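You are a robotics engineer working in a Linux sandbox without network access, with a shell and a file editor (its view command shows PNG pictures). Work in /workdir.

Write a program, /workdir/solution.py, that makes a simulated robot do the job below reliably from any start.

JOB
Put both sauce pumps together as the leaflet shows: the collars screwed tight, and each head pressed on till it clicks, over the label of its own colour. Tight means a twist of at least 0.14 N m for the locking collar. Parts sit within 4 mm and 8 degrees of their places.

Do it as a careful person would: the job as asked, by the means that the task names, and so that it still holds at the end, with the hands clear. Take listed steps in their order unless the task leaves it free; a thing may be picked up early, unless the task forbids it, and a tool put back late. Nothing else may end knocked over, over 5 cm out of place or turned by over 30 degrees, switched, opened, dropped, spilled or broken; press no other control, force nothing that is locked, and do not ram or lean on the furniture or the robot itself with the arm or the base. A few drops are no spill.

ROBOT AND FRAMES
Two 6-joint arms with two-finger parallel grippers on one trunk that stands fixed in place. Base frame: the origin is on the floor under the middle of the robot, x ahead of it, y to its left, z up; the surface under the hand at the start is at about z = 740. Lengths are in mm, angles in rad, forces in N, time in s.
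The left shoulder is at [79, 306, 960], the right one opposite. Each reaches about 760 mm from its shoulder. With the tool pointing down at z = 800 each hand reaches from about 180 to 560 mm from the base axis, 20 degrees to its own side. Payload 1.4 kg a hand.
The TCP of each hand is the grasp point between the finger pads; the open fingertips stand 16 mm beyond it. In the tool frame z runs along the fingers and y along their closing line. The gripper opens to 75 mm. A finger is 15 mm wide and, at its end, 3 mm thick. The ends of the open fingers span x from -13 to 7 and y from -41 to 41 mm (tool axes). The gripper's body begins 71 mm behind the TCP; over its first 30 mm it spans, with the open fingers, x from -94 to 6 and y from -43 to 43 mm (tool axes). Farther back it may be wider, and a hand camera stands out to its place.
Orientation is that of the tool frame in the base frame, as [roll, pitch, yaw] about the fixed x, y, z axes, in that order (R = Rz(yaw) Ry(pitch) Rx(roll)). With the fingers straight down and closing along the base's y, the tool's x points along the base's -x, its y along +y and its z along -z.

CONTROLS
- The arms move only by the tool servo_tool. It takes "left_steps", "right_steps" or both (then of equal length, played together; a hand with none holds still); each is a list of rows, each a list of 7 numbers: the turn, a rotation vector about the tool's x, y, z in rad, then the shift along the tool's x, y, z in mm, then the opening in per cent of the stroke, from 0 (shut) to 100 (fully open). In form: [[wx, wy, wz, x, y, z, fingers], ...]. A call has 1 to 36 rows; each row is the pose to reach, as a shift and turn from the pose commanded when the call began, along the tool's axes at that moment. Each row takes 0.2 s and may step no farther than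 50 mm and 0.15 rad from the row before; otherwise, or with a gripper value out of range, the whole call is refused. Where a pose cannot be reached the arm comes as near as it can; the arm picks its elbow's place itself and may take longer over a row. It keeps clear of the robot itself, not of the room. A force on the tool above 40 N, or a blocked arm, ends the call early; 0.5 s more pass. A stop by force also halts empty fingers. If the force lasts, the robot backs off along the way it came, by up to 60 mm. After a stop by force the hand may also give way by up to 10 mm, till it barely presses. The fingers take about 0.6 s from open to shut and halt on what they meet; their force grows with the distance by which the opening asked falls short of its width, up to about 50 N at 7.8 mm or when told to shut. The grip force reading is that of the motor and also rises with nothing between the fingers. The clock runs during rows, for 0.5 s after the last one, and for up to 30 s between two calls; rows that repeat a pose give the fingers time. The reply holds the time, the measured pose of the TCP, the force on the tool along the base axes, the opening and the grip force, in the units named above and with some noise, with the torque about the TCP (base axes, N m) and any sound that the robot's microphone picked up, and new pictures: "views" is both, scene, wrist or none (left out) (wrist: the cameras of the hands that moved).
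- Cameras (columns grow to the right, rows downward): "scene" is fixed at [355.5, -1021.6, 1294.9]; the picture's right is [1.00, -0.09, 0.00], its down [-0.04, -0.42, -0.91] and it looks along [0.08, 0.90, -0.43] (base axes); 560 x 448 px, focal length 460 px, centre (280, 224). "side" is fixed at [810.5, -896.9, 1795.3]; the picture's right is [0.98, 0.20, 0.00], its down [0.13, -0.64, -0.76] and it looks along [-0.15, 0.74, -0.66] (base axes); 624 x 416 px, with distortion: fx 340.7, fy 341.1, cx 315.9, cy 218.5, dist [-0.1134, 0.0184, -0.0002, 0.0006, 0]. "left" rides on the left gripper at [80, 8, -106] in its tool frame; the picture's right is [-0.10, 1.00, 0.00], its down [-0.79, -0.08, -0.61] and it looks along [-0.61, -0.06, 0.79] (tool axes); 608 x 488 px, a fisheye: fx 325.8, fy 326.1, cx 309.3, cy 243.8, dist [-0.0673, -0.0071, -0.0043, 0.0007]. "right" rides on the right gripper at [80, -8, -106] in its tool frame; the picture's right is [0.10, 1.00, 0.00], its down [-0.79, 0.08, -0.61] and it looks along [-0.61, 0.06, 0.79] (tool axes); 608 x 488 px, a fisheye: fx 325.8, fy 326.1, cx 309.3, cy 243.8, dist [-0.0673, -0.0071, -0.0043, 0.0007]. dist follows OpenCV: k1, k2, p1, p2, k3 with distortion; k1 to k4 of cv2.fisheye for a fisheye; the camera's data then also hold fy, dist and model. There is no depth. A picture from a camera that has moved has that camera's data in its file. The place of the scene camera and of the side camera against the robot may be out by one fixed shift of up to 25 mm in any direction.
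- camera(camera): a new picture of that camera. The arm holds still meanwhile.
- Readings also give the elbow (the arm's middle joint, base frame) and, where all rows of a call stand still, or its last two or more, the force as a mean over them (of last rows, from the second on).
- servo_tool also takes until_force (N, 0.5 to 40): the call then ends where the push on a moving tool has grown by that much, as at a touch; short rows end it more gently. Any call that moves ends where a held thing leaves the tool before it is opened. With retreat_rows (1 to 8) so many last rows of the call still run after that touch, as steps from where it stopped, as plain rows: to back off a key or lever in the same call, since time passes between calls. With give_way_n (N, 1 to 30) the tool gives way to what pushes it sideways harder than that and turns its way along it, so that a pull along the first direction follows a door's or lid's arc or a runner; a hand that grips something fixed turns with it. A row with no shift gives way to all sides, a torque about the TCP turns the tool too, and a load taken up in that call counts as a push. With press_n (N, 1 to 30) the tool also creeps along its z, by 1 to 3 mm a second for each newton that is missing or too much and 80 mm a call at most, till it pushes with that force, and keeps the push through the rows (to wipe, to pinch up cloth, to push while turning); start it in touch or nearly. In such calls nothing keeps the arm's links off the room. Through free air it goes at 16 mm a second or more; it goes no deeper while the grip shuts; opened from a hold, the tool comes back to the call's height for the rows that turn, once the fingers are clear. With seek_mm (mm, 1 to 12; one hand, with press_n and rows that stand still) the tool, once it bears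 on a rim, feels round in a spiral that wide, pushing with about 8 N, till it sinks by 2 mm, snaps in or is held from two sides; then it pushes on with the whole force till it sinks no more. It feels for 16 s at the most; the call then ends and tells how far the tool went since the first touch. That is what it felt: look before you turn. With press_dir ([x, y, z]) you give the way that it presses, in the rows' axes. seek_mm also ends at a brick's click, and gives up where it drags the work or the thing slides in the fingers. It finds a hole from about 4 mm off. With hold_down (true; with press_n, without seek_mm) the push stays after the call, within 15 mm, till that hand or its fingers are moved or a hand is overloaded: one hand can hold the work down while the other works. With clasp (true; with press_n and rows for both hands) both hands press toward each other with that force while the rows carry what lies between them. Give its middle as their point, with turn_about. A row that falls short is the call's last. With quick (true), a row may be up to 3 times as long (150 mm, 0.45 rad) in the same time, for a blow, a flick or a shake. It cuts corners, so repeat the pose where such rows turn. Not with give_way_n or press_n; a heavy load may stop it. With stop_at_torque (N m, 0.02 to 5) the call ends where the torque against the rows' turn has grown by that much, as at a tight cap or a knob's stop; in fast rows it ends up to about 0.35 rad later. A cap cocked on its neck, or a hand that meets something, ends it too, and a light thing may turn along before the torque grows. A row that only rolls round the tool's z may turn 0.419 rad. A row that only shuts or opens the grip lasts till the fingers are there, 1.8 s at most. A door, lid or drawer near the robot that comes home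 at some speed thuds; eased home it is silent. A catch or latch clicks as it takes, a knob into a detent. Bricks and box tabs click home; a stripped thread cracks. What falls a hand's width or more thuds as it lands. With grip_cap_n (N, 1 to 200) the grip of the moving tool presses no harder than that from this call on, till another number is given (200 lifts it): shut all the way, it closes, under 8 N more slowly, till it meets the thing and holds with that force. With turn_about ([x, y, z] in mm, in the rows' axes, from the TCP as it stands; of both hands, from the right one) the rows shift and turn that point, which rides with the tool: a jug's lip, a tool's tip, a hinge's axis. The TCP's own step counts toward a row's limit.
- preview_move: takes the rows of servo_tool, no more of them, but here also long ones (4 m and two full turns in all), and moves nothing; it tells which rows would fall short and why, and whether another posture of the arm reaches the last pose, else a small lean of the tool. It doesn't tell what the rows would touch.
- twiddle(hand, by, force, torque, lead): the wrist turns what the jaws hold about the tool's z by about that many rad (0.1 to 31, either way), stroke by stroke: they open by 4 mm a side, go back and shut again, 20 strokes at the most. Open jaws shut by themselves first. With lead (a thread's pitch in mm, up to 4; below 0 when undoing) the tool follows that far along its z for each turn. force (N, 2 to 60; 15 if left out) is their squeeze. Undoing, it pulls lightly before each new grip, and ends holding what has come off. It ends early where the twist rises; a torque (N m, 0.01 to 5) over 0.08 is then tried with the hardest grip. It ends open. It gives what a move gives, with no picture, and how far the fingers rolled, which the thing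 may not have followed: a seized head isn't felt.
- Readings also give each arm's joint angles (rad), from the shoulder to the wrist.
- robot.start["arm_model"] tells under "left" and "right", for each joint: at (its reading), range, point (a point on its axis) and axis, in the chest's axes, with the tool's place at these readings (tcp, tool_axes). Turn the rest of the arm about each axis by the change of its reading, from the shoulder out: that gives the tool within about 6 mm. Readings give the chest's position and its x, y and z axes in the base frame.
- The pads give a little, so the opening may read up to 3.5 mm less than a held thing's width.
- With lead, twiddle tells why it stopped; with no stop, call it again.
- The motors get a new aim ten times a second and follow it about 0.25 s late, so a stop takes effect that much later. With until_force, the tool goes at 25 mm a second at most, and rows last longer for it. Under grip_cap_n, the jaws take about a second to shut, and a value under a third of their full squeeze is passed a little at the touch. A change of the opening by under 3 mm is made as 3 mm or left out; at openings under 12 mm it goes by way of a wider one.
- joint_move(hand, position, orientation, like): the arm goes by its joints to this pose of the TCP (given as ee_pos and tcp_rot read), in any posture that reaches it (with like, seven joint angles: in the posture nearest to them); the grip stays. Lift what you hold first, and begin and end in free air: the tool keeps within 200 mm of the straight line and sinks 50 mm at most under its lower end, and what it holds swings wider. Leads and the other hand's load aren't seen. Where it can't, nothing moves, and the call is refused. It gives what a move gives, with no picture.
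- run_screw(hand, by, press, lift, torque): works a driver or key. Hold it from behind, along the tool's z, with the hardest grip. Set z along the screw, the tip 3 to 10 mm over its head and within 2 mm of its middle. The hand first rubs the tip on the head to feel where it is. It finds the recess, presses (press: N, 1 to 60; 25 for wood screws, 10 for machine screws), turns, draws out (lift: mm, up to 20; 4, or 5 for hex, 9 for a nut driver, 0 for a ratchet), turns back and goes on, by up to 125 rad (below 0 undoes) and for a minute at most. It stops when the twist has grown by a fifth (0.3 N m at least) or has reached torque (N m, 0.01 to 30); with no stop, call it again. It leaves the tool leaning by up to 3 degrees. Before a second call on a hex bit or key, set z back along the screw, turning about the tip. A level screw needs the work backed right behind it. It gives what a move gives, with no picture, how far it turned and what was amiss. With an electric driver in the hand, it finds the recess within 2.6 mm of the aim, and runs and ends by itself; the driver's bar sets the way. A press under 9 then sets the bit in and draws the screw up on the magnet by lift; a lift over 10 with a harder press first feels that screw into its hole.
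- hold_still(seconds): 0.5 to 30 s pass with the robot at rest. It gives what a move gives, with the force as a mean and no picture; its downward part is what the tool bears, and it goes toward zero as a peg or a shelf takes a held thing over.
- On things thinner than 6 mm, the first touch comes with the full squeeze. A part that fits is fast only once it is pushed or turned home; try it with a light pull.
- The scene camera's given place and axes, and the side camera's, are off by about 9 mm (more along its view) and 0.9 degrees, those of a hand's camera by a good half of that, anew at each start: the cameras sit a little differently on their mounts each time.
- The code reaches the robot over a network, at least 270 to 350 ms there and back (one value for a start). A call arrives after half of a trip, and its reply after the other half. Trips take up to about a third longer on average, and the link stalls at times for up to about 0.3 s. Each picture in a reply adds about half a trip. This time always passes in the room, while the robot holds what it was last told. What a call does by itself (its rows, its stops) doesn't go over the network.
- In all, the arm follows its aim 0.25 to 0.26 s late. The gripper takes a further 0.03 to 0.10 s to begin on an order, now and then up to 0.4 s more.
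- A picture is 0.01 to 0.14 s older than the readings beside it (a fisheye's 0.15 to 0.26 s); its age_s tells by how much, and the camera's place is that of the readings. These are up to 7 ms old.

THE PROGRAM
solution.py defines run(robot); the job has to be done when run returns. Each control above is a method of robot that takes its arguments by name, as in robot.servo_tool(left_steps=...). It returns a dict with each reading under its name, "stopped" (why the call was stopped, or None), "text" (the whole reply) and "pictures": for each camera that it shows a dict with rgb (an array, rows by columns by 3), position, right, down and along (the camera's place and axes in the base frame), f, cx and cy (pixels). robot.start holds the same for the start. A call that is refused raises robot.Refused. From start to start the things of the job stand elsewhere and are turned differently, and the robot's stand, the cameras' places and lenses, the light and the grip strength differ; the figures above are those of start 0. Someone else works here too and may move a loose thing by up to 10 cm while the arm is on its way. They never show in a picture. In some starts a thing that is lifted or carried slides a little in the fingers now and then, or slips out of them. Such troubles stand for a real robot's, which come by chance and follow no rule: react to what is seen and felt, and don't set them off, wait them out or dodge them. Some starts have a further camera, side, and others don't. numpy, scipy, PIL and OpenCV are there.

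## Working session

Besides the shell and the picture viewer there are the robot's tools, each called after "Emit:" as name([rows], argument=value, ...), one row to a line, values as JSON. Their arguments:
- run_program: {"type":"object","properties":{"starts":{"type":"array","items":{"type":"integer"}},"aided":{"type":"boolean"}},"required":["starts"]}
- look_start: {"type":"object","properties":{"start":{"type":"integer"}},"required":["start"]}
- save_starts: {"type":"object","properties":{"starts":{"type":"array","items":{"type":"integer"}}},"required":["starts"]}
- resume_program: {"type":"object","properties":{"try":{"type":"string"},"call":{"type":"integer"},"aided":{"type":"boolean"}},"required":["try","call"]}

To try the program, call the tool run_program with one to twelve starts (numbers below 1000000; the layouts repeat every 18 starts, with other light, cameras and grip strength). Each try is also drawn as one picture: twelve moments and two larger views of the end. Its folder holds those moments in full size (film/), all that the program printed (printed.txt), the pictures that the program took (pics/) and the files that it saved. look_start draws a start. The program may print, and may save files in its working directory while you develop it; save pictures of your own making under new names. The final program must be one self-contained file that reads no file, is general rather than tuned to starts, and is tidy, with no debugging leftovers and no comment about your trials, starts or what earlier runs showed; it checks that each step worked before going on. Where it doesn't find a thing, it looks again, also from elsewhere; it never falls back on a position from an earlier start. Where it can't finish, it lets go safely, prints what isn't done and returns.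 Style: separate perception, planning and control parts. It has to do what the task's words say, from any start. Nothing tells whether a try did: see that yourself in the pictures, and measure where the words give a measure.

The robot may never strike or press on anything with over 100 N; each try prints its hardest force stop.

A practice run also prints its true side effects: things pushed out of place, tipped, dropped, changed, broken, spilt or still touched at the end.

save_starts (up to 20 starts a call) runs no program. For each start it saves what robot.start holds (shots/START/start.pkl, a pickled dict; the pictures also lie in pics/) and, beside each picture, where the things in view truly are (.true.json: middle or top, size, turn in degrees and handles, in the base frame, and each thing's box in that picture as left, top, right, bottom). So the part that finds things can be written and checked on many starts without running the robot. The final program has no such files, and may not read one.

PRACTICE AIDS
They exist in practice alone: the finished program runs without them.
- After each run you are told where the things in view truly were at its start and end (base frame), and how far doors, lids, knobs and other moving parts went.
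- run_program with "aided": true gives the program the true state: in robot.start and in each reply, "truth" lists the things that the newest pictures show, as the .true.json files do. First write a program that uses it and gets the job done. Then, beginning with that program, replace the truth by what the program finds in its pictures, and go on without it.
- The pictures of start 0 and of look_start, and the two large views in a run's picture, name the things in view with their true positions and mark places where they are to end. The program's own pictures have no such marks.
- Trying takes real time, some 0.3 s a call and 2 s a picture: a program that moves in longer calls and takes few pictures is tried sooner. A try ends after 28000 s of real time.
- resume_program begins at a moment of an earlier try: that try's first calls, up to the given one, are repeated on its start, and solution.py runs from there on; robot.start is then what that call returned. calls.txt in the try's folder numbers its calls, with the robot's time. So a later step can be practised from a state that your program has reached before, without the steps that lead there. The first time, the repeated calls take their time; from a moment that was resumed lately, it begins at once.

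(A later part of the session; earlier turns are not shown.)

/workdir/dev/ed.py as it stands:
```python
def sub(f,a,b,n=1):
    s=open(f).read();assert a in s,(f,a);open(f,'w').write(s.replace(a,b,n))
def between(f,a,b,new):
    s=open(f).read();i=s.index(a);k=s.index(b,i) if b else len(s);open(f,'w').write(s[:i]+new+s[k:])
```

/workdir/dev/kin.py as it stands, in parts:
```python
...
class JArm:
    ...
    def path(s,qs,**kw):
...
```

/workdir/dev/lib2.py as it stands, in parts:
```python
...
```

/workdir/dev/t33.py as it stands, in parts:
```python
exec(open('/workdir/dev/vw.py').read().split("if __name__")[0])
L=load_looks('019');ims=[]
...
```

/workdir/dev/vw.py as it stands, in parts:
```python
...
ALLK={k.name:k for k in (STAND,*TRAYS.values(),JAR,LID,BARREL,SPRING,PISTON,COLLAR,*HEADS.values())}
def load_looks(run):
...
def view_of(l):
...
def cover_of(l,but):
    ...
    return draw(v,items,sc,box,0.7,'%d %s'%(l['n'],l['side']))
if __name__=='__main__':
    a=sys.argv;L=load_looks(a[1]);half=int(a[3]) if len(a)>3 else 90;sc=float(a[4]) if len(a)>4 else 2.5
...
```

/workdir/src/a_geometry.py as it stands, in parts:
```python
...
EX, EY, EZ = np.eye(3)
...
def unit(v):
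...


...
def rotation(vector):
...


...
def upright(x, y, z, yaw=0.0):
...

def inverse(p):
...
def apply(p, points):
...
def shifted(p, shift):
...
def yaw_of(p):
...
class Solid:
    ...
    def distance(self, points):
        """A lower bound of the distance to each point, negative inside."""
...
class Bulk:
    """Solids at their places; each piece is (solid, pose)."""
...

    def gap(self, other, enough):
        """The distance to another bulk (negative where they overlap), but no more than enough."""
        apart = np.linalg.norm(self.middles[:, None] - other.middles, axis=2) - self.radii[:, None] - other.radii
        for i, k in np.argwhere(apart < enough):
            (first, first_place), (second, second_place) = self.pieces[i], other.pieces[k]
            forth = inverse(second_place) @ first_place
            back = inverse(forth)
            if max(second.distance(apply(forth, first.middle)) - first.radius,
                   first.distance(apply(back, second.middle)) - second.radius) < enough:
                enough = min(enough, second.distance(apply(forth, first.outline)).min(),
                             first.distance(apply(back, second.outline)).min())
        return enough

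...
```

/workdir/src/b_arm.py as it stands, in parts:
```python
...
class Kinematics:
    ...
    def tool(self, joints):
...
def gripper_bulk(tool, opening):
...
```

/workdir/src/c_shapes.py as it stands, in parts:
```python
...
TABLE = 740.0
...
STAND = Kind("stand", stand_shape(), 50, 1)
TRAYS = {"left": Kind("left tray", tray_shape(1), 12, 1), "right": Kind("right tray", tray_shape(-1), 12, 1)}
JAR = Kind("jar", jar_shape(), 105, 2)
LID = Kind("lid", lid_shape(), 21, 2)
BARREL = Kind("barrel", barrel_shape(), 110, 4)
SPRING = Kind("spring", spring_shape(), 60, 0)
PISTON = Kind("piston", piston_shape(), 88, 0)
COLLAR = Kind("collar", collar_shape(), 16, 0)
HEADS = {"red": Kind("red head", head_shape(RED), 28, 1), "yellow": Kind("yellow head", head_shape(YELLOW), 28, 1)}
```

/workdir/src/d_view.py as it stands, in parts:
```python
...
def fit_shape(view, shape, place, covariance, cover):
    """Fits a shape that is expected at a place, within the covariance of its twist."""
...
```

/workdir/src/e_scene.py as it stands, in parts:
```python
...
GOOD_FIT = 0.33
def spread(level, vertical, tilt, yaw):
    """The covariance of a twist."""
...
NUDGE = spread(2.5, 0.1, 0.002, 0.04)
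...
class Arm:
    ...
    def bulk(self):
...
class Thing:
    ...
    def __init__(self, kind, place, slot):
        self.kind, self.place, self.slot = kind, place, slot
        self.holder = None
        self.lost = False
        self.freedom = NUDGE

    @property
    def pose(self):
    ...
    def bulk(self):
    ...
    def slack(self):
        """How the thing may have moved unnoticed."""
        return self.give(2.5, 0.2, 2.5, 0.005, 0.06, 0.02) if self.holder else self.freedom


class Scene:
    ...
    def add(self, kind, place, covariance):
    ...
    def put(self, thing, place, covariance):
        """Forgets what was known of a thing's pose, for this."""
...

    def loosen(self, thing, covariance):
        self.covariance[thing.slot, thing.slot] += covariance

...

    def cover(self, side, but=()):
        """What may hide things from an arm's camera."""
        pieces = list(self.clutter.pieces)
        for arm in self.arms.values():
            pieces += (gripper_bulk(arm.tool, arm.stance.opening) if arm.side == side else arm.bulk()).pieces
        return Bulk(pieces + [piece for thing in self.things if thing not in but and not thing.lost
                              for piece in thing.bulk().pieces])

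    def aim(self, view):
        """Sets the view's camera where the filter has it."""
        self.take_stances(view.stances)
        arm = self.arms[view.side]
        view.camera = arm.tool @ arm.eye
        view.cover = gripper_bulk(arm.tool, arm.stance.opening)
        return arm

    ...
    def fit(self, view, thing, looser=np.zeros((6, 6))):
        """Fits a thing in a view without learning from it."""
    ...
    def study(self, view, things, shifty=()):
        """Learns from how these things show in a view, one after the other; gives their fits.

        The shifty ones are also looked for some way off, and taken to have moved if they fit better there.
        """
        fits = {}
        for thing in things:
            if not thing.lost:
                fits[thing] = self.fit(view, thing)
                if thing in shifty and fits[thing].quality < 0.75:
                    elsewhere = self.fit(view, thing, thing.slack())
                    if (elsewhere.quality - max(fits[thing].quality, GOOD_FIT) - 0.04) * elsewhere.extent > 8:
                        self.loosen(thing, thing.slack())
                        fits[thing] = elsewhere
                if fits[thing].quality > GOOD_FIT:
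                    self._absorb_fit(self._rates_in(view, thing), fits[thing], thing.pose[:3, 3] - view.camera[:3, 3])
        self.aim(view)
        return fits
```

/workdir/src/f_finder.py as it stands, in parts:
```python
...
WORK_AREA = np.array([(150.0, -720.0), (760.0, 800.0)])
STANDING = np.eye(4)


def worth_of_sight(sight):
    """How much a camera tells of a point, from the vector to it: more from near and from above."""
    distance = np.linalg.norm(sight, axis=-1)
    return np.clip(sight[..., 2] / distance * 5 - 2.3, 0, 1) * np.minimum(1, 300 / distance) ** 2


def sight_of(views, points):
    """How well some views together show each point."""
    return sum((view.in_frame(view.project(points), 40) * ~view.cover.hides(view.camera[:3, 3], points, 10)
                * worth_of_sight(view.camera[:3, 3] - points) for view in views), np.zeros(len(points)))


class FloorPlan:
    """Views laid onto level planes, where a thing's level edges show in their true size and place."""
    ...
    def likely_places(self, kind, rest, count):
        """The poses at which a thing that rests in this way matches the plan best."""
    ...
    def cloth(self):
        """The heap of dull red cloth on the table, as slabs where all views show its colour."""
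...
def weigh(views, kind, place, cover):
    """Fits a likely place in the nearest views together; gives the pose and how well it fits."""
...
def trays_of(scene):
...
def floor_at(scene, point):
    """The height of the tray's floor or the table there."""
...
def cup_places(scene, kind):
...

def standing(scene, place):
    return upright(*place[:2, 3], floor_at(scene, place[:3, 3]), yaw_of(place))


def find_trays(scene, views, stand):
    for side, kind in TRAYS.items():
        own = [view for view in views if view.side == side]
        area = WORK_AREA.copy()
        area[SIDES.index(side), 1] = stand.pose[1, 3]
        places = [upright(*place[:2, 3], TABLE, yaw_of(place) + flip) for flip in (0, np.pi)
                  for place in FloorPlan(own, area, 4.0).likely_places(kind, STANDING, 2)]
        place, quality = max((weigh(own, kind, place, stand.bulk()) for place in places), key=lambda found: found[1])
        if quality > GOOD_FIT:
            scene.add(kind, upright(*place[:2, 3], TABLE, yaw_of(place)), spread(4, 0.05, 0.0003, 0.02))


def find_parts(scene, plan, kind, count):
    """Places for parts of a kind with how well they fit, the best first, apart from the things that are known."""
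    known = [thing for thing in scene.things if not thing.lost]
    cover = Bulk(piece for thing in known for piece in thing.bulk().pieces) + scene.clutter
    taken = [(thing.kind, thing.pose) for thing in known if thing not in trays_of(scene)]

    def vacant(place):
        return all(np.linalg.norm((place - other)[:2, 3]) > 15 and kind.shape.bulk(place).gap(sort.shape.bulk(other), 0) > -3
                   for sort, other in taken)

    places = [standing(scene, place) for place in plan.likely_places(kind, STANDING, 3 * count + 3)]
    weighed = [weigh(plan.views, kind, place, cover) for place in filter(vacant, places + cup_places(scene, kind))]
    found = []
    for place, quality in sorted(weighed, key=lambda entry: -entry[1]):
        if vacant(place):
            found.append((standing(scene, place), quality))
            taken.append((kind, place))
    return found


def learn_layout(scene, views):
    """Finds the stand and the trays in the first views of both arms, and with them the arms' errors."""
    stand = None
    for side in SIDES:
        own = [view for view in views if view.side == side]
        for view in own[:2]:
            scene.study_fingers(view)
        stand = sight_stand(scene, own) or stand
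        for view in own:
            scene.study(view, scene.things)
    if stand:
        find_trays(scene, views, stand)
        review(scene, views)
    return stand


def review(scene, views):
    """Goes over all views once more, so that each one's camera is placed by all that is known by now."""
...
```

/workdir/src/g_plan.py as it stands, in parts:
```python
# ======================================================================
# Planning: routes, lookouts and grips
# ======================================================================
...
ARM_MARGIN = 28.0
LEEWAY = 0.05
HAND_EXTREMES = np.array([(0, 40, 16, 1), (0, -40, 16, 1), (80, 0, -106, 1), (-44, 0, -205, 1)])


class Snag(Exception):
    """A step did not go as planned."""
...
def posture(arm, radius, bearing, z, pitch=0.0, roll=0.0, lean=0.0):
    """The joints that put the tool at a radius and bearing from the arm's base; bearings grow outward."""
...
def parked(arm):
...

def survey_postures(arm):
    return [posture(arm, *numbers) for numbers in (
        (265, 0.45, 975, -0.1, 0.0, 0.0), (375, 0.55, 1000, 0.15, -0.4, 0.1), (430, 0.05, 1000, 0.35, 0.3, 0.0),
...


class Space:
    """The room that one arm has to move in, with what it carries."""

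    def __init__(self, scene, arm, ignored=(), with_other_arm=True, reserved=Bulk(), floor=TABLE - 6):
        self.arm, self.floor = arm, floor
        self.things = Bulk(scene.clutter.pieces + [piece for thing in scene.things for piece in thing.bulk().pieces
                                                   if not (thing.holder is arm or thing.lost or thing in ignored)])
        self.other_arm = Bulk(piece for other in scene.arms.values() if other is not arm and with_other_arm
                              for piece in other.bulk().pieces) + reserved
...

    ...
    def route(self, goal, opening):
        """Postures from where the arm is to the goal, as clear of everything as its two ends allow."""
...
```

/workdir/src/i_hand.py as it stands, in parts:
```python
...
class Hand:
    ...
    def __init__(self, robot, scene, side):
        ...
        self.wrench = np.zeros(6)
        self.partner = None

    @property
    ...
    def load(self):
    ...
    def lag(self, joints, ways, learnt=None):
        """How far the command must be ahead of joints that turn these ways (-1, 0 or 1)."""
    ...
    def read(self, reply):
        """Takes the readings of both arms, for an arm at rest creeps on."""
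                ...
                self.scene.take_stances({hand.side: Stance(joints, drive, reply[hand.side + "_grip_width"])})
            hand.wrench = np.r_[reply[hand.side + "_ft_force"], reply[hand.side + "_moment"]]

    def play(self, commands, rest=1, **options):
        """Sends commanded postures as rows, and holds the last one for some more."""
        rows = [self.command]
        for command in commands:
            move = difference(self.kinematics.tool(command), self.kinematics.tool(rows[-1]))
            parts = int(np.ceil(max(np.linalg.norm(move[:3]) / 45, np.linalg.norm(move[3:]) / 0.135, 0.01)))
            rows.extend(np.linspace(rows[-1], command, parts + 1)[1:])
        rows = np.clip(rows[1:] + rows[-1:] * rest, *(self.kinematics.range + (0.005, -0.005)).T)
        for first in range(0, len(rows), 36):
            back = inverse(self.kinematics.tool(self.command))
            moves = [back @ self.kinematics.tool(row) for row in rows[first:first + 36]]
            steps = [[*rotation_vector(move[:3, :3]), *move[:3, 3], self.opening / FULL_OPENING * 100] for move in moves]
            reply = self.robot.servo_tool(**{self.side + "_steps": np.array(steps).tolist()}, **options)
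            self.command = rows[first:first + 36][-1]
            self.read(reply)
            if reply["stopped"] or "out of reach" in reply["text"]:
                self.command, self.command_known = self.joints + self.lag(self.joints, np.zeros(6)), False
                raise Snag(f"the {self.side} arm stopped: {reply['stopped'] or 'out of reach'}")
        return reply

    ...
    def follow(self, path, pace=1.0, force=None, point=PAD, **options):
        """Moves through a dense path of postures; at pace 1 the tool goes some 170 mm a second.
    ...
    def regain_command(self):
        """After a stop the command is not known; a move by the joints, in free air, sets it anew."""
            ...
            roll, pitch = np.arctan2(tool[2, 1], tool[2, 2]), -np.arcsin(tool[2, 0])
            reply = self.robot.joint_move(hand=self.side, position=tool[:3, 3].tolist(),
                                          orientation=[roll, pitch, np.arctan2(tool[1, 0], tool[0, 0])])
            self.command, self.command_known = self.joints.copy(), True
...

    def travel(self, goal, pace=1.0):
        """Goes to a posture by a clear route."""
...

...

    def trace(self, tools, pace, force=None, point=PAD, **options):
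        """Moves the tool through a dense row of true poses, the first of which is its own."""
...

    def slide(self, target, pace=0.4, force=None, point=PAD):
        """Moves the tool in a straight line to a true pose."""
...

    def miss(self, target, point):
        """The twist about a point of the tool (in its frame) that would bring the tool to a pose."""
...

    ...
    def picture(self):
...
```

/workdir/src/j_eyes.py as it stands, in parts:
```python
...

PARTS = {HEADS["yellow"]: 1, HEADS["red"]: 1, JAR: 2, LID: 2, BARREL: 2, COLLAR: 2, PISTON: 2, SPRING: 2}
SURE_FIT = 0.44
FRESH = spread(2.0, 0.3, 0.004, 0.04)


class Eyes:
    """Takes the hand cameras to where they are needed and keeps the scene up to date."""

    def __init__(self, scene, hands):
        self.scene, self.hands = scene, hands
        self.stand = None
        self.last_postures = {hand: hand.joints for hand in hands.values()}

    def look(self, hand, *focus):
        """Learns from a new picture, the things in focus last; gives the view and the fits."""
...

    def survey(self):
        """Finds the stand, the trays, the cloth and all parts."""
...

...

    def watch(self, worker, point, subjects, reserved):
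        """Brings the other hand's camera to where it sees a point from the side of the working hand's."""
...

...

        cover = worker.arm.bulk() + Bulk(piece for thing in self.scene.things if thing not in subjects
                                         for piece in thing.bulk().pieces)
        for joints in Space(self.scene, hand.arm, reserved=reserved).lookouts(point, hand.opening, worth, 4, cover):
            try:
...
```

View /workdir/v/a.jpg

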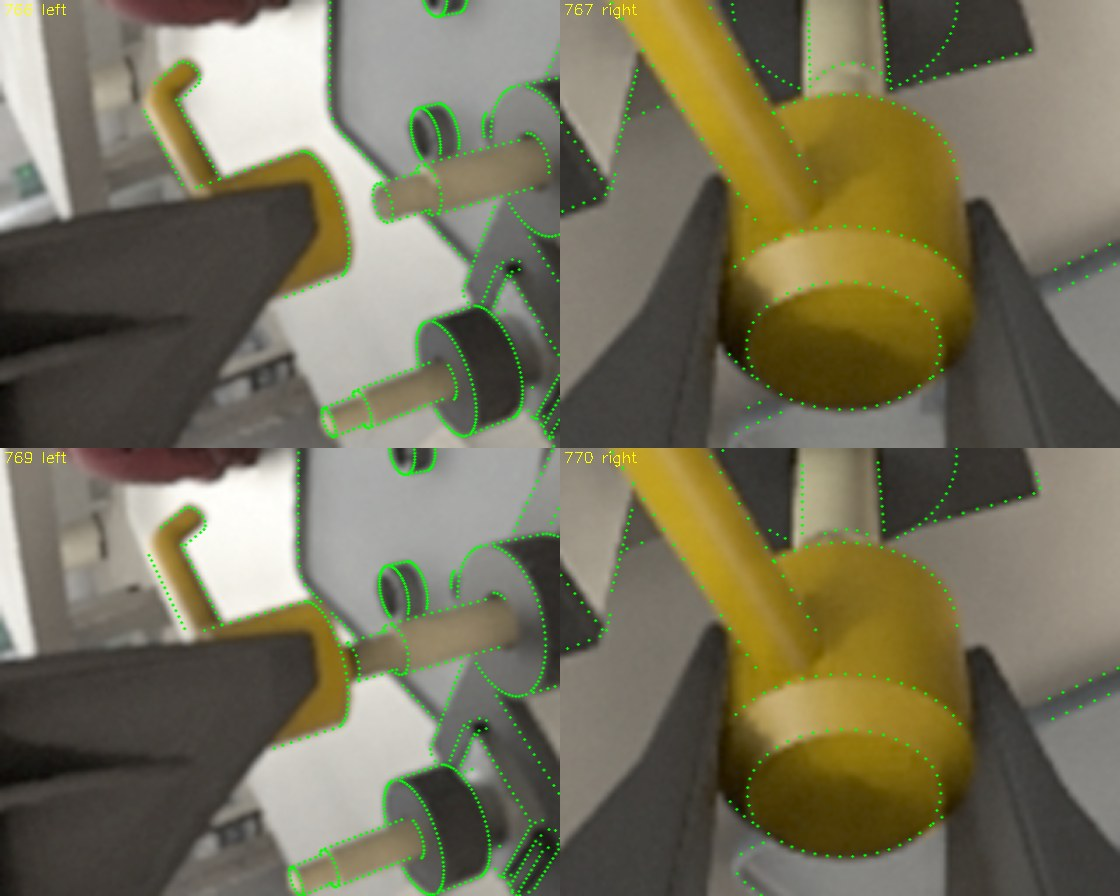

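```bash
cd /workdir && export OMP_NUM_THREADS=1 OPENBLAS_NUM_THREADS=1 && cat > dev/t32.py <<'EOF'
src=open('/workdir/dev/vw.py').read();exec(src[:src.index("if __name__")])
rng=np.random.default_rng(0);R={}
for run in ('013','027','028','033','035'):
    L=load_looks(run)
    for n,l in list(L.items())[::2]:
        v=view_of(l)
        for i,(name,p,fo,lost,h) in enumerate(l['things']):
            k=ALLK[name]
            if h or lost or p[2,3]>745 and k is not STAND or 'tray' in name or np.linalg.norm(p[:3,3]-v.camera[:3,3])>400: continue
            if k is STAND and n%5: continue
            cov=cover_of(l,i)
            f=fit_shape(v,k.shape,p,spread(.7,.5,.004,.01),cov)
            if f.extent<10: continue
            a=rng.uniform(0,6.3);q=shifted(p,rng.uniform(40,100)*np.array([np.cos(a),np.sin(a),0]))
            cov2=cover_of(l,-1 if k is not STAND else i)
            g=fit_shape(v,k.shape,q,spread(.7,.5,.004,.01),cov2);g2=fit_shape(v,k.shape,q,NUDGE+spread(.7,.5,.004,.01),cov2)
            R.setdefault(name.split()[-1],[]).append((f.quality,f.extent,g.quality,g.extent,g2.quality))
for k,r in R.items():
    r=np.array(r)
    for lo,hi in ((10,20),(20,40),(40,999)):
        a=r[(r[:,1]>lo)&(r[:,1]<=hi),0];b=r[(r[:,3]>lo)&(r[:,3]<=hi)]
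        if len(a)>2 and len(b)>2: print(k,lo,len(a),'true',np.percentile(a,[0,5,50]).round(2),'empty',np.percentile(b[:,2],[50,95,100]).round(2),'wide',np.percentile(b[:,4],[50,95,100]).round(2))
EOF
time python dev/t32.py
```

```text
barrel 40 6 true [0.59 0.6  0.71] empty [0.1  0.25 0.31] wide [0.12 0.25 0.26]
collar 10 25 true [0.22 0.24 0.88] empty [0.08 0.2  0.24] wide [0.14 0.29 0.33]
collar 20 13 true [0.7  0.72 0.9 ] empty [0.06 0.14 0.15] wide [0.09 0.17 0.21]
collar 40 12 true [0.66 0.69 0.86] empty [0.04 0.13 0.15] wide [0.09 0.14 0.16]
piston 20 4 true [0.74 0.75 0.79] empty [0.01 0.04 0.05] wide [0.01 0.14 0.16]
piston 40 10 true [0.73 0.74 0.79] empty [0.01 0.03 0.03] wide [0.01 0.13 0.15]
spring 20 16 true [0.69 0.75 0.86] empty [0.07 0.16 0.19] wide [0.07 0.16 0.18]
jar 40 3 true [0.64 0.65 0.73] empty [0.08 0.11 0.11] wide [0.12 0.19 0.19]
stand 40 16 true [0.65 0.66 0.82] empty [0.06 0.15 0.16] wide [0.08 0.14 0.15]
head 20 7 true [0.82 0.82 0.86] empty [0.01 0.05 0.06] wide [0.01 0.09 0.12]
head 40 15 true [0.58 0.72 0.85] empty [0.04 0.09 0.09] wide [0.05 0.1  0.1 ]
lid 40 6 true [0.73 0.73 0.8 ] empty [0.05 0.1  0.1 ] wide [0.08 0.13 0.13]
real	0m9.311s
user	0m8.501s
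sys	0m0.351s
```

```bash
cd /workdir && export OMP_NUM_THREADS=1 OPENBLAS_NUM_THREADS=1 && ls shots/3 shots/3/pics; python -c "
import json,glob
d=json.load(open(glob.glob('shots/3/pics/*scene*.true.json')[0]));print(type(d), d.keys() if isinstance(d,dict) else '');T=d['things'] if isinstance(d,dict) else d
for t in T[:4]: print(t)
"; grep -rhoE "pumps [a-z_ ]+ (mustard|[a-z-]+)" runs/*/printed.txt | sort | uniq -c; (python dev/t23.py $(seq 0 17) > /tmp/a.txt & NEAR=1 python dev/t23.py $(seq 0 17) > /tmp/b.txt; wait); cat /tmp/a.txt; cat /tmp/b.txt
```

```text
shots/3:
pics
start.pkl

shots/3/pics:
000_left.json
000_left.png
000_left.true.json
000_right.json
000_right.png
000_right.true.json
000_scene.json
000_scene.png
000_scene.true.json
000_side.json
000_side.png
000_side.true.json
<class 'dict'> dict_keys(['time_s', 'things'])
{'name': 'sauce pump stand', 'centre': [473.0, 201.0, 765.0], 'size': [210.0, 130.0, 50.0], 'yaw': -114.0, 'tilt': 0, 'foot_top_z': [740.0, 790.0], 'box': [224, 204, 287, 258]}
{'name': 'sauce jar', 'centre': [566.0, 638.0, 796.0], 'size': [58.0, 86.0, 105.0], 'yaw': -95.0, 'tilt': 0, 'foot_top_z': [744.0, 849.0], 'box': [144, 176, 177, 208]}
{'name': 'jar lid', 'centre': [416.0, 651.0, 754.0], 'size': [58.0, 86.0, 21.0], 'yaw': -95.0, 'tilt': 0, 'foot_top_z': [744.0, 765.0], 'box': [137, 216, 158, 237]}
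{'name': 'pump barrel', 'centre': [574.0, 555.0, 799.0], 'size': [36.0, 36.0, 110.0], 'yaw': -95.0, 'tilt': 0, 'foot_top_z': [744.0, 854.0], 'box': [171, 182, 187, 203]}
[  45.   60.   75.   90.  105.  120.  135. -135. -120. -105.  -90.  -75.  -60.  -45.]
0 r10:1 l20:1 r0:0 l10:1 r10:1 l20:2 r10:1 l20:1 r10:1 l20:2 r10:1 l20:1 r0:4 l-20:2 0
1 r20:2 l20:2 r20:2 l0:1 r30:2 l20:2 r30:2 l20:1 r30:2 l20:1 r30:2 l20:1 r30:3 l20:2 0
2 *r10:1 l20:1 r30:5 l10:1 r40:3 l20:2 r30:3 l20:1 r40:3 l20:1 l30:2 l20:1 l30:2 l-20:2 1
3 l50:5 l40:4 l40:3 l10:1 *r10:1 l30:2 l30:2 l20:1 l30:2 l20:1 l20:1 l10:1 l0:2 l10:1 1
4 r10:1 l10:1 r10:1 l0:1 r20:1 l10:1 r20:1 l10:1 r20:1 l10:1 r10:1 l10:1 r20:3 l10:1 0
5 r30:2 l10:1 r30:6 l0:1 r40:3 l20:1 l30:2 l20:1 l40:3 l20:1 l20:1 l20:1 r40:3 l20:1 0
6 r0:1 l10:1 r0:1 l0:1 r20:1 l10:1 r20:1 l10:1 r20:1 l10:1 r20:1 l10:1 r20:2 l10:1 1
7 r30:2 l10:1 l30:5 l0:1 r30:3 l10:1 l10:1 l10:1 l20:1 l10:1 l10:1 l0:1 l10:1 l0:1 0
8 r30:2 l10:1 r30:4 l0:0 r30:2 l10:1 r30:2 l10:1 r30:2 l10:1 l20:2 l10:1 r-30:3 l10:1 0
9 r40:3 l40:3 r30:3 l10:1 r30:2 l30:2 r30:2 l20:1 r30:2 l10:1 l20:1 l10:1 r-30:4 l0:1 0
10 *r20:1 l30:2 r30:4 l10:1 r30:3 l30:2 r30:2 l20:1 r30:2 l20:1 r30:2 l20:1 r40:3 l-20:2 1
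11 r30:3 l10:1 r30:4 l0:0 r40:3 l10:1 r30:2 l10:1 r40:3 l10:1 r30:3 l10:1 r-30:4 l10:1 0
12 r20:1 l20:1 r10:1 l0:0 r20:2 l10:1 r20:1 l10:1 r20:1 l10:1 l10:1 l10:1 l0:2 l0:1 0
13 r10:1 l10:1 r10:4 l0:1 r20:1 l20:1 r10:1 l10:1 r20:1 l10:1 r10:1 l10:1 r10:1 l-10:1 1
14 r10:1 l10:1 r0:3 l0:1 r10:1 l10:1 r10:1 l10:1 r10:1 l10:1 r10:1 l10:1 r10:2 l0:1 1
15 r10:1 l10:1 r10:1 l0:1 r20:1 l10:1 r20:1 l10:1 r20:1 l10:1 r20:1 l10:1 r-20:2 l10:1 0
16 r50:5 l30:2 r30:4 l0:1 r40:3 l20:2 r30:3 l10:1 r40:3 l10:1 r30:3 l10:1 l40:3 l10:1 0
17 r10:1 l10:1 r20:1 l0:1 r10:1 l10:1 r10:1 l10:1 r10:1 l10:1 r10:1 l10:1 r10:1 l0:2 0
[  45.   60.   75.   90.  105.  120.  135. -135. -120. -105.  -90.  -75.  -60.  -45.]
0 l10:1 r10:1 l0:1 r10:1 l10:1 r20:1 l10:1 r10:1 l10:1 r20:1 l10:1 r10:1 r0:4 l-20:2 0
1 l20:2 r30:2 l0:1 r30:2 l20:1 r40:3 l10:1 r30:3 l10:1 r40:3 l10:1 r30:3 r30:3 l20:2 0
2 *r10:1 l20:1 r30:5 l10:1 r40:3 l20:2 r30:3 l20:1 r40:3 l20:1 l30:2 l20:1 l30:2 l-20:2 1
3 l40:4 l50:5 l10:1 l40:3 l30:2 r50:4 l20:1 l30:2 l20:1 l30:2 l10:1 l10:1 l0:2 l10:1 0
4 r10:1 l10:1 r10:1 l0:1 r20:1 l10:1 r20:1 l10:1 r20:1 l10:1 r10:1 l10:1 r20:3 l10:1 0
5 l10:1 r40:3 l0:1 *r20:2 l10:1 r40:4 l10:1 l30:2 l10:1 l40:3 l10:1 l20:1 r40:3 l20:1 2
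6 l10:1 r0:1 l0:1 r0:1 l10:1 r10:1 l10:1 r10:1 l10:1 r10:1 l10:1 r10:1 r20:2 l10:1 1
7 r30:2 l10:1 l30:5 l0:1 r30:3 l10:1 l10:1 l10:1 l20:1 l10:1 l10:1 l0:1 l10:1 l0:1 0
8 l10:1 r10:1 l0:1 r0:2 l20:1 r20:1 l10:1 r20:1 l20:1 r20:1 l10:1 r20:1 r-30:3 l10:1 0
9 r40:3 l40:3 r30:3 l10:1 r30:2 l30:2 r30:2 l20:1 r30:2 l10:1 l20:1 l10:1 r-30:4 l0:1 0
10 *r20:1 l30:2 r30:4 l10:1 r30:3 l30:2 r30:2 l20:1 r30:2 l20:1 r30:2 l20:1 r40:3 l-20:2 1
11 l10:1 r20:1 l0:1 r10:3 l20:1 r20:2 l10:1 r20:1 l20:1 r20:1 l10:1 r20:1 r-30:4 l10:1 0
12 r20:1 l20:1 r10:1 l0:0 r20:2 l10:1 r20:1 l10:1 r20:1 l10:1 l10:1 l10:1 l0:2 l0:1 0
13 r10:1 l10:1 r10:4 l0:1 r20:1 l20:1 r10:1 l10:1 r20:1 l10:1 r10:1 l10:1 r10:1 l-10:1 1
14 r10:1 l10:1 r0:3 l0:1 r10:1 l10:1 r10:1 l10:1 r10:1 l10:1 r10:1 l10:1 r10:2 l0:1 1
15 l10:1 r0:1 l10:1 r0:1 l20:1 r10:1 l10:1 r10:1 l20:1 r10:1 l10:1 r10:1 r-20:2 l10:1 0
16 l30:2 r10:1 l10:1 r10:3 l20:2 r20:1 l20:1 r20:1 l20:1 r20:1 l10:1 r20:1 l40:3 l10:1 0
17 r10:1 l10:1 r20:1 l0:1 r10:1 l10:1 r10:1 l10:1 r10:1 l10:1 r10:1 l10:1 r10:1 l0:2 0
```

```bash
cd /workdir && cp -r src dev/src_old1 && python - <<'EOF'
import sys,os;sys.path.insert(0,'dev')
from ed import *
# ---------- scene
sub('src/e_scene.py',"""        self.lost = False
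        self.freedom = NUDGE
""","""        self.lost = self.fitted = False
""")
sub('src/e_scene.py',"if self.holder else self.freedom","if self.holder else NUDGE")
sub('src/e_scene.py',"""    def loosen(self, thing""","""    def lose(self, thing):
        \"\"\"The thing is not where it was; its pose is only kept as a hint.\"\"\"
        self.put(thing, thing.pose, NUDGE)
        thing.lost = True

    def loosen(self, thing""")
between('src/e_scene.py',"                if thing in shifty and fits[thing]","                if fits[thing].quality > GOOD_FIT:\n                    self._absorb_fit","""                for slack, enough in ((thing.slack(), 0.75), (9 * thing.slack(), 0.5)):
                    if thing in shifty and fits[thing].quality < enough:
                        elsewhere = self.fit(view, thing, slack)
                        if (elsewhere.quality - max(fits[thing].quality, GOOD_FIT) - 0.04) * elsewhere.extent > 8:
                            self.loosen(thing, slack)
                            fits[thing] = elsewhere
""")
# ---------- finder
sub('src/f_finder.py',"""STANDING = np.eye(4)
""","""STANDING = np.eye(4)


def lying(kind, height, slope=0.0, roll=0.0):
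    \"\"\"How a part rests on its side, with the middle of its foot so high and its axis rising by a slope.\"\"\"
    return pose((-kind.height / 2, 0, height), rotation(EY * (np.pi / 2 - slope)) @ rotation(EZ * roll))


def upside_down(kind):
    return pose(EZ * kind.height, rotation(EY * np.pi))


TOPPLED = {JAR: [lying(JAR, 29), lying(JAR, 43, 0, np.pi / 2)], LID: [upside_down(LID)], BARREL: [lying(BARREL, 13, 0.062)],
           SPRING: [lying(SPRING, 8.8)], PISTON: [lying(PISTON, 11.1, -0.066)], COLLAR: [lying(COLLAR, 18.9)]}
""")
between('src/f_finder.py',"def standing(scene","def find_trays",'''def resting(scene, place, rest=STANDING):
    """The pose nearest to a place in which a thing rests on the floor in that way."""
    foot = place @ inverse(rest)
    return upright(*foot[:2, 3], floor_at(scene, foot[:3, 3]), yaw_of(foot)) @ rest


''')
sub('src/f_finder.py',"""    for side, kind in TRAYS.items():
        own =""","""    for side, kind in TRAYS.items():
        if any(tray.kind is kind for tray in trays_of(scene)):
            continue
        own =""")
between('src/f_finder.py',"def find_parts(","def learn_layout",'''def find_places(scene, plan, kind, count, rests, hunches):
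    """Places for things of a kind with how well they fit, the best first, apart from the things that are known."""
    known = [thing for thing in scene.things if not thing.lost]
    cover = Bulk(piece for thing in known for piece in thing.bulk().pieces) + scene.clutter
    taken = [(thing.kind, thing.pose) for thing in known if thing not in trays_of(scene)]

    def vacant(place):
        return all(np.linalg.norm((place - other)[:2, 3]) > 15 and kind.shape.bulk(place).gap(sort.shape.bulk(other), 0) > -3
                   for sort, other in taken)

    guesses = [(resting(scene, place, rest), rest) for rest in rests for place in plan.likely_places(kind, rest, 3 * count + 3)]
    guesses += [(place, STANDING) for place in cup_places(scene, kind)]
    weighed = [(*weigh(plan.views, kind, place, cover), rest) for place, rest in guesses if vacant(place)]
    found = [weigh(plan.views, kind, place, cover) for place in hunches]
    for place, quality, rest in sorted(weighed, key=lambda entry: -entry[1]):
        if vacant(place):
            found.append((resting(scene, place, rest), quality))
            taken.append((kind, place))
    return sorted(found, key=lambda entry: -entry[1])


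''')
# ---------- hand
sub('src/i_hand.py',"""        self.partner = None
""","""        self.partner = self.hold = None
        self.clicks = 0
""")
sub('src/i_hand.py',"""reply[hand.side + "_moment"]]
""","""reply[hand.side + "_moment"]]
            hand.clicks += any(sound in reply["text"] for sound in ("snap", "click"))

    def notice_drops(self, reply):
        for hand in (self, self.partner):
            slipped = all(words in (reply["stopped"] or "") for words in ("left the tool", hand.side + " hand"))
            if hand.load and (slipped or hand.arm.stance.opening < hand.hold.width - 7):
                self.scene.lose(hand.load)
                raise Snag(f"a part slipped out of the {hand.side} hand")

    def call(self, control, **arguments):
        try:
            return getattr(self.robot, control)(**arguments)
        except self.robot.Refused as refusal:
            raise Snag(f"the {self.side} arm refused a move: {refusal}") from refusal
""")
sub('src/i_hand.py',"""self.robot.servo_tool(**{self.side""","""self.call("servo_tool", **{self.side""")
sub('src/i_hand.py',"""            if reply["stopped"] or "out of reach" in reply["text"]:
                self.command, self.command_known = self.joints + self.lag(self.joints, np.zeros(6)), False
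                raise Snag(f"the {self.side} arm stopped: {reply['stopped'] or 'out of reach'}")
""","""            halted = reply["stopped"] or "out of reach" in reply["text"]
            if halted:
                self.command, self.command_known = self.joints + self.lag(self.joints, np.zeros(6)), False
            self.notice_drops(reply)
            if halted:
                raise Snag(f"the {self.side} arm stopped: {reply['stopped'] or 'out of reach'}")
""")
sub('src/i_hand.py',"""self.robot.joint_move(hand=self.side, position=tool[:3, 3].tolist(),
                                          orientation""","""self.call("joint_move", hand=self.side, position=tool[:3, 3].tolist(),
                              orientation""")
between('src/i_hand.py',"    def travel(self","    def trace(self",'''    def travel(self, goal):
        """Goes to a posture by a clear route."""
        if np.abs(goal - self.joints).max() > 0.02:
            self.follow(Space(self.scene, self.arm).route(goal, self.arm.stance.opening if self.load else self.opening))
        self.regain_command()

    def withdraw(self):
        if np.abs(parked(self.arm) - self.joints).max() > 0.08 or not self.command_known:
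            self.travel(parked(self.arm))

''')
sub('src/i_hand.py',"""    def miss(self""","""    def rise(self, height):
        self.slide(shifted(self.arm.tool, EZ * height))

    def miss(self""")
# ---------- space: keep high while anything is lost
sub('src/g_plan.py',"""reserved=Bulk(), floor=TABLE - 6):
        self.arm, self.floor = arm, floor
""","""reserved=Bulk()):
        self.arm = arm
        self.floor = TABLE + max([-6] + [HIGHEST_PUMP if thing.kind is STAND else HIGHEST_PART
                                         for thing in scene.things if thing.lost])
""")
sub('src/g_plan.py',"LEEWAY = 0.05\n","LEEWAY = 0.05\n# While a thing is lost, the hands stay above all that it may be.\nHIGHEST_PART, HIGHEST_PUMP = 125.0, 215.0\n")
between('src/g_plan.py',"def survey_postures","class Space",'''def survey_postures(arm, sweep):
    """Postures that show an arm's half of the table; each further sweep shows it from elsewhere."""
    return [posture(arm, *np.add(numbers, sweep * np.array([-12, 0.14, 12, 0.05, 0.2, 0]))) for numbers in (
        (265, 0.45, 975, -0.1, 0.0, 0.0), (375, 0.55, 1000, 0.15, -0.4, 0.1), (430, 0.05, 1000, 0.35, 0.3, 0.0),
        (270, -0.1, 975, -0.08, -0.3, 0.15), (330, -0.4, 1000, 0.1, 0.8, -0.2), (440, -0.55, 1000, 0.3, -0.3, 0.0),
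        (400, -0.95, 1010, 0.3, 0.2, -0.1), (290, -0.9, 990, 0.0, -0.2, 0.1))]


''')
sub('src/g_plan.py',"# Planning: routes, lookouts and grips","# Planning: routes and lookouts")
# ---------- eyes
between('src/j_eyes.py',"PARTS = {","class Eyes",'''PARTS = {HEADS["yellow"]: 1, HEADS["red"]: 1, JAR: 2, LID: 2, BARREL: 2, COLLAR: 2, PISTON: 2, SPRING: 2}
NO_SIGN, LIKELY_FIT, SURE_FIT = 0.25, 0.42, 0.62
CLEAR_EXTENT = 20.0
FRESH = spread(2.0, 0.3, 0.004, 0.04)


def spots_round(place, across, along):
    """Nine points over the table, spread so far in the axes of a place."""
    spots = apply(upright(*place[:2, 3], TABLE, yaw_of(place)), [(x, y, 60) for x in (-1, 0, 1) for y in (-1, 0, 1)] * np.r_[across, along, 1])
    return spots[spots[:, 0] > WORK_AREA[0, 0]]


''')
between('src/j_eyes.py',"    def survey(self","    def watch(self",'''    def inspect(self, hand, thing):
        """Looks at a thing, and makes sure that it and the loose things round it are where they were."""
        gone = [other for other, fit in self.look(hand, thing)[1].items()
                if not (other.fitted or other in trays_of(self.scene))
                and fit.extent > CLEAR_EXTENT and fit.quality < (LIKELY_FIT if other is thing else NO_SIGN)]
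        for other in gone:
            self.scene.lose(other)
        if gone:
            raise Snag(f"the {gone[0].kind.name} is not where it was")

    def survey(self):
        """Finds the stand, the trays, the cloth and all parts."""
        views = []
        for sweep in range(3):
            self.withdraw()
            for hand in self.hands.values():
                for joints in survey_postures(hand.arm, sweep):
                    hand.travel(joints)
                    views.append(hand.picture())
                hand.withdraw()
            self.stand = learn_layout(self.scene, views)
            if self.stand and len(trays_of(self.scene)) == 2:
                break
        else:
            raise Snag("the stand and the two trays were not all found")
        self.scene.clutter = FloorPlan(views).cloth()
        parts = [self.scene.add(kind, STANDING, FRESH) for kind, count in PARTS.items() for _ in range(count)]
        for part in parts:
            self.scene.lose(part)
        self.search(parts, views, np.vstack([spots_round(tray.pose, 110, 120) for tray in trays_of(self.scene)]))
        review(self.scene, views)

    def withdraw(self):
        for hand in sorted(self.hands.values(), key=lambda hand: -hand.arm.tool[2, 3]):
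            hand.withdraw()

    def find_again(self, thing, hunches=()):
        self.search([thing], [], spots_round(thing.pose, 90, 90), hunches)
        self.withdraw()

    def search(self, things, views, spots, hunches=()):
        """Looks for lost things with ever more views: at the likely spots first, then all over the table."""
        everywhere = np.vstack([spots_round(thing.pose, 170, 190) for thing in (*trays_of(self.scene), self.stand)])
        for count, (points, enough) in enumerate(((spots, 1.0), (spots, 2.2), (everywhere, 1.0), (everywhere, 2.5))):
            self.fill_in(views, points, enough, 5 if points is spots else 10)
            area = np.clip([points[:, :2].min(0) - 200, points[:, :2].max(0) + 200], *WORK_AREA)
            for kind in dict.fromkeys(thing.kind for thing in things if thing.lost):
                for rests in [[STANDING]] + [TOPPLED.get(kind)] * (kind in TOPPLED and (count > 0 or len(things) == 1)):
                    self.take_finds([thing for thing in things if thing.lost and thing.kind is kind], views, area, rests, hunches)
            if not any(thing.lost for thing in things):
                return
        raise Snag(f"the {next(thing for thing in things if thing.lost).kind.name} was not found")

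    def take_finds(self, alike, views, area, rests, hunches):
        """Gives lost things of one kind the places that fit; a place in doubt is first looked at from near."""
        found = find_places(self.scene, FloorPlan(views, area), alike[0].kind, len(alike), rests, hunches) if alike else []
        for place, quality in found:
            if alike and quality > LIKELY_FIT:
                if quality < SURE_FIT:
                    self.fill_in(views, [apply(place, EZ * alike[0].kind.height / 2)], np.inf, 1)
                self.scene.put(alike[0], place, FRESH)
                if quality < SURE_FIT and self.scene.fit(views[-1], alike[0]).quality < LIKELY_FIT + 0.04:
                    self.scene.lose(alike[0])
                else:
                    alike = alike[1:]

    def fill_in(self, views, points, enough, most):
        """Adds views of the points that the views so far show worst, till all are shown well enough."""
        points = np.array(points)
        for _ in range(most):
            shown = sight_of(views, points)
            if not len(points) or shown.min() >= enough:
                break
            point, points = points[shown.argmin()], np.delete(points, shown.argmin(), 0)
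            earlier = unit(np.array([view.camera[:3, 3] - point for view in views] + [-EZ]))
            hand = min((hand for hand in self.hands.values() if not hand.load),
                       key=lambda hand: np.linalg.norm(hand.kinematics.base - point))
            hand.partner.withdraw()
            lookouts = Space(self.scene, hand.arm).lookouts(
                point, hand.opening, lambda offsets: worth_of_sight(1.3 * offsets) * (1.3 - (unit(offsets) @ earlier.T).max(1)),
                3, self.scene.cover_of_things(point), 200)
            if self.take_post(hand, lookouts):
                views.append(self.look(hand)[0])

    @staticmethod
    def take_post(hand, lookouts):
        """Goes to the first of some postures to which there is a route; tells whether there was one."""
        for joints in lookouts:
            try:
                hand.travel(joints)
                return True
            except NoRoute:
                continue
        return False

''')
between('src/j_eyes.py',"        for joints in Space(self.scene, hand.arm, reserved",None,'''        lookouts = Space(self.scene, hand.arm, reserved=reserved).lookouts(point, hand.opening, worth, 4, cover)
        return hand if self.take_post(hand, lookouts) else None
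''')
sub('src/j_eyes.py',"""        cover = worker.arm.bulk() + Bulk(piece for thing in self.scene.things if thing not in subjects
                                         for piece in thing.bulk().pieces)
""","""        cover = worker.arm.bulk() + self.scene.bulk(subjects)
""")
sub('src/j_eyes.py',"self.scene.cover_of_things(point), 200)","self.scene.bulk().apart_from(point, 15), 200)")
between('src/e_scene.py',"    def cover(self, side","    def aim(self",'''    def bulk(self, but=()):
        """All that is known to be on the table or in a hand."""
        return self.clutter + Bulk(piece for thing in self.things if thing not in but and not thing.lost
                                   for piece in thing.bulk().pieces)

    def cover(self, side, but=()):
        """What may hide things from an arm's camera."""
        return sum((gripper_bulk(arm.tool, arm.stance.opening) if arm.side == side else arm.bulk()
                    for arm in self.arms.values()), self.bulk(but))

''')
sub('src/a_geometry.py',"""    def gap(self, other""","""    def apart_from(self, point, margin):
        \"\"\"Only the pieces that are farther than a margin from a point.\"\"\"
        return Bulk((solid, place) for solid, place in self.pieces if solid.distance(apply(inverse(place), point)) > margin)

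    def gap(self, other""")
sub('src/g_plan.py',"""        self.things = Bulk(scene.clutter.pieces + [piece for thing in scene.things for piece in thing.bulk().pieces
                                                   if not (thing.holder is arm or thing.lost or thing in ignored)])
""","""        self.things = scene.bulk([*ignored, *(thing for thing in scene.things if thing.holder is arm)])
""")
sub('src/f_finder.py',"""    known = [thing for thing in scene.things if not thing.lost]
    cover = Bulk(piece for thing in known for piece in thing.bulk().pieces) + scene.clutter
    taken = [(thing.kind, thing.pose) for thing in known if thing not in trays_of(scene)]
""","""    cover = scene.bulk()
    taken = [(thing.kind, thing.pose) for thing in scene.things if not (thing.lost or thing in trays_of(scene))]
""")
EOF
```

```text
(no output)
```

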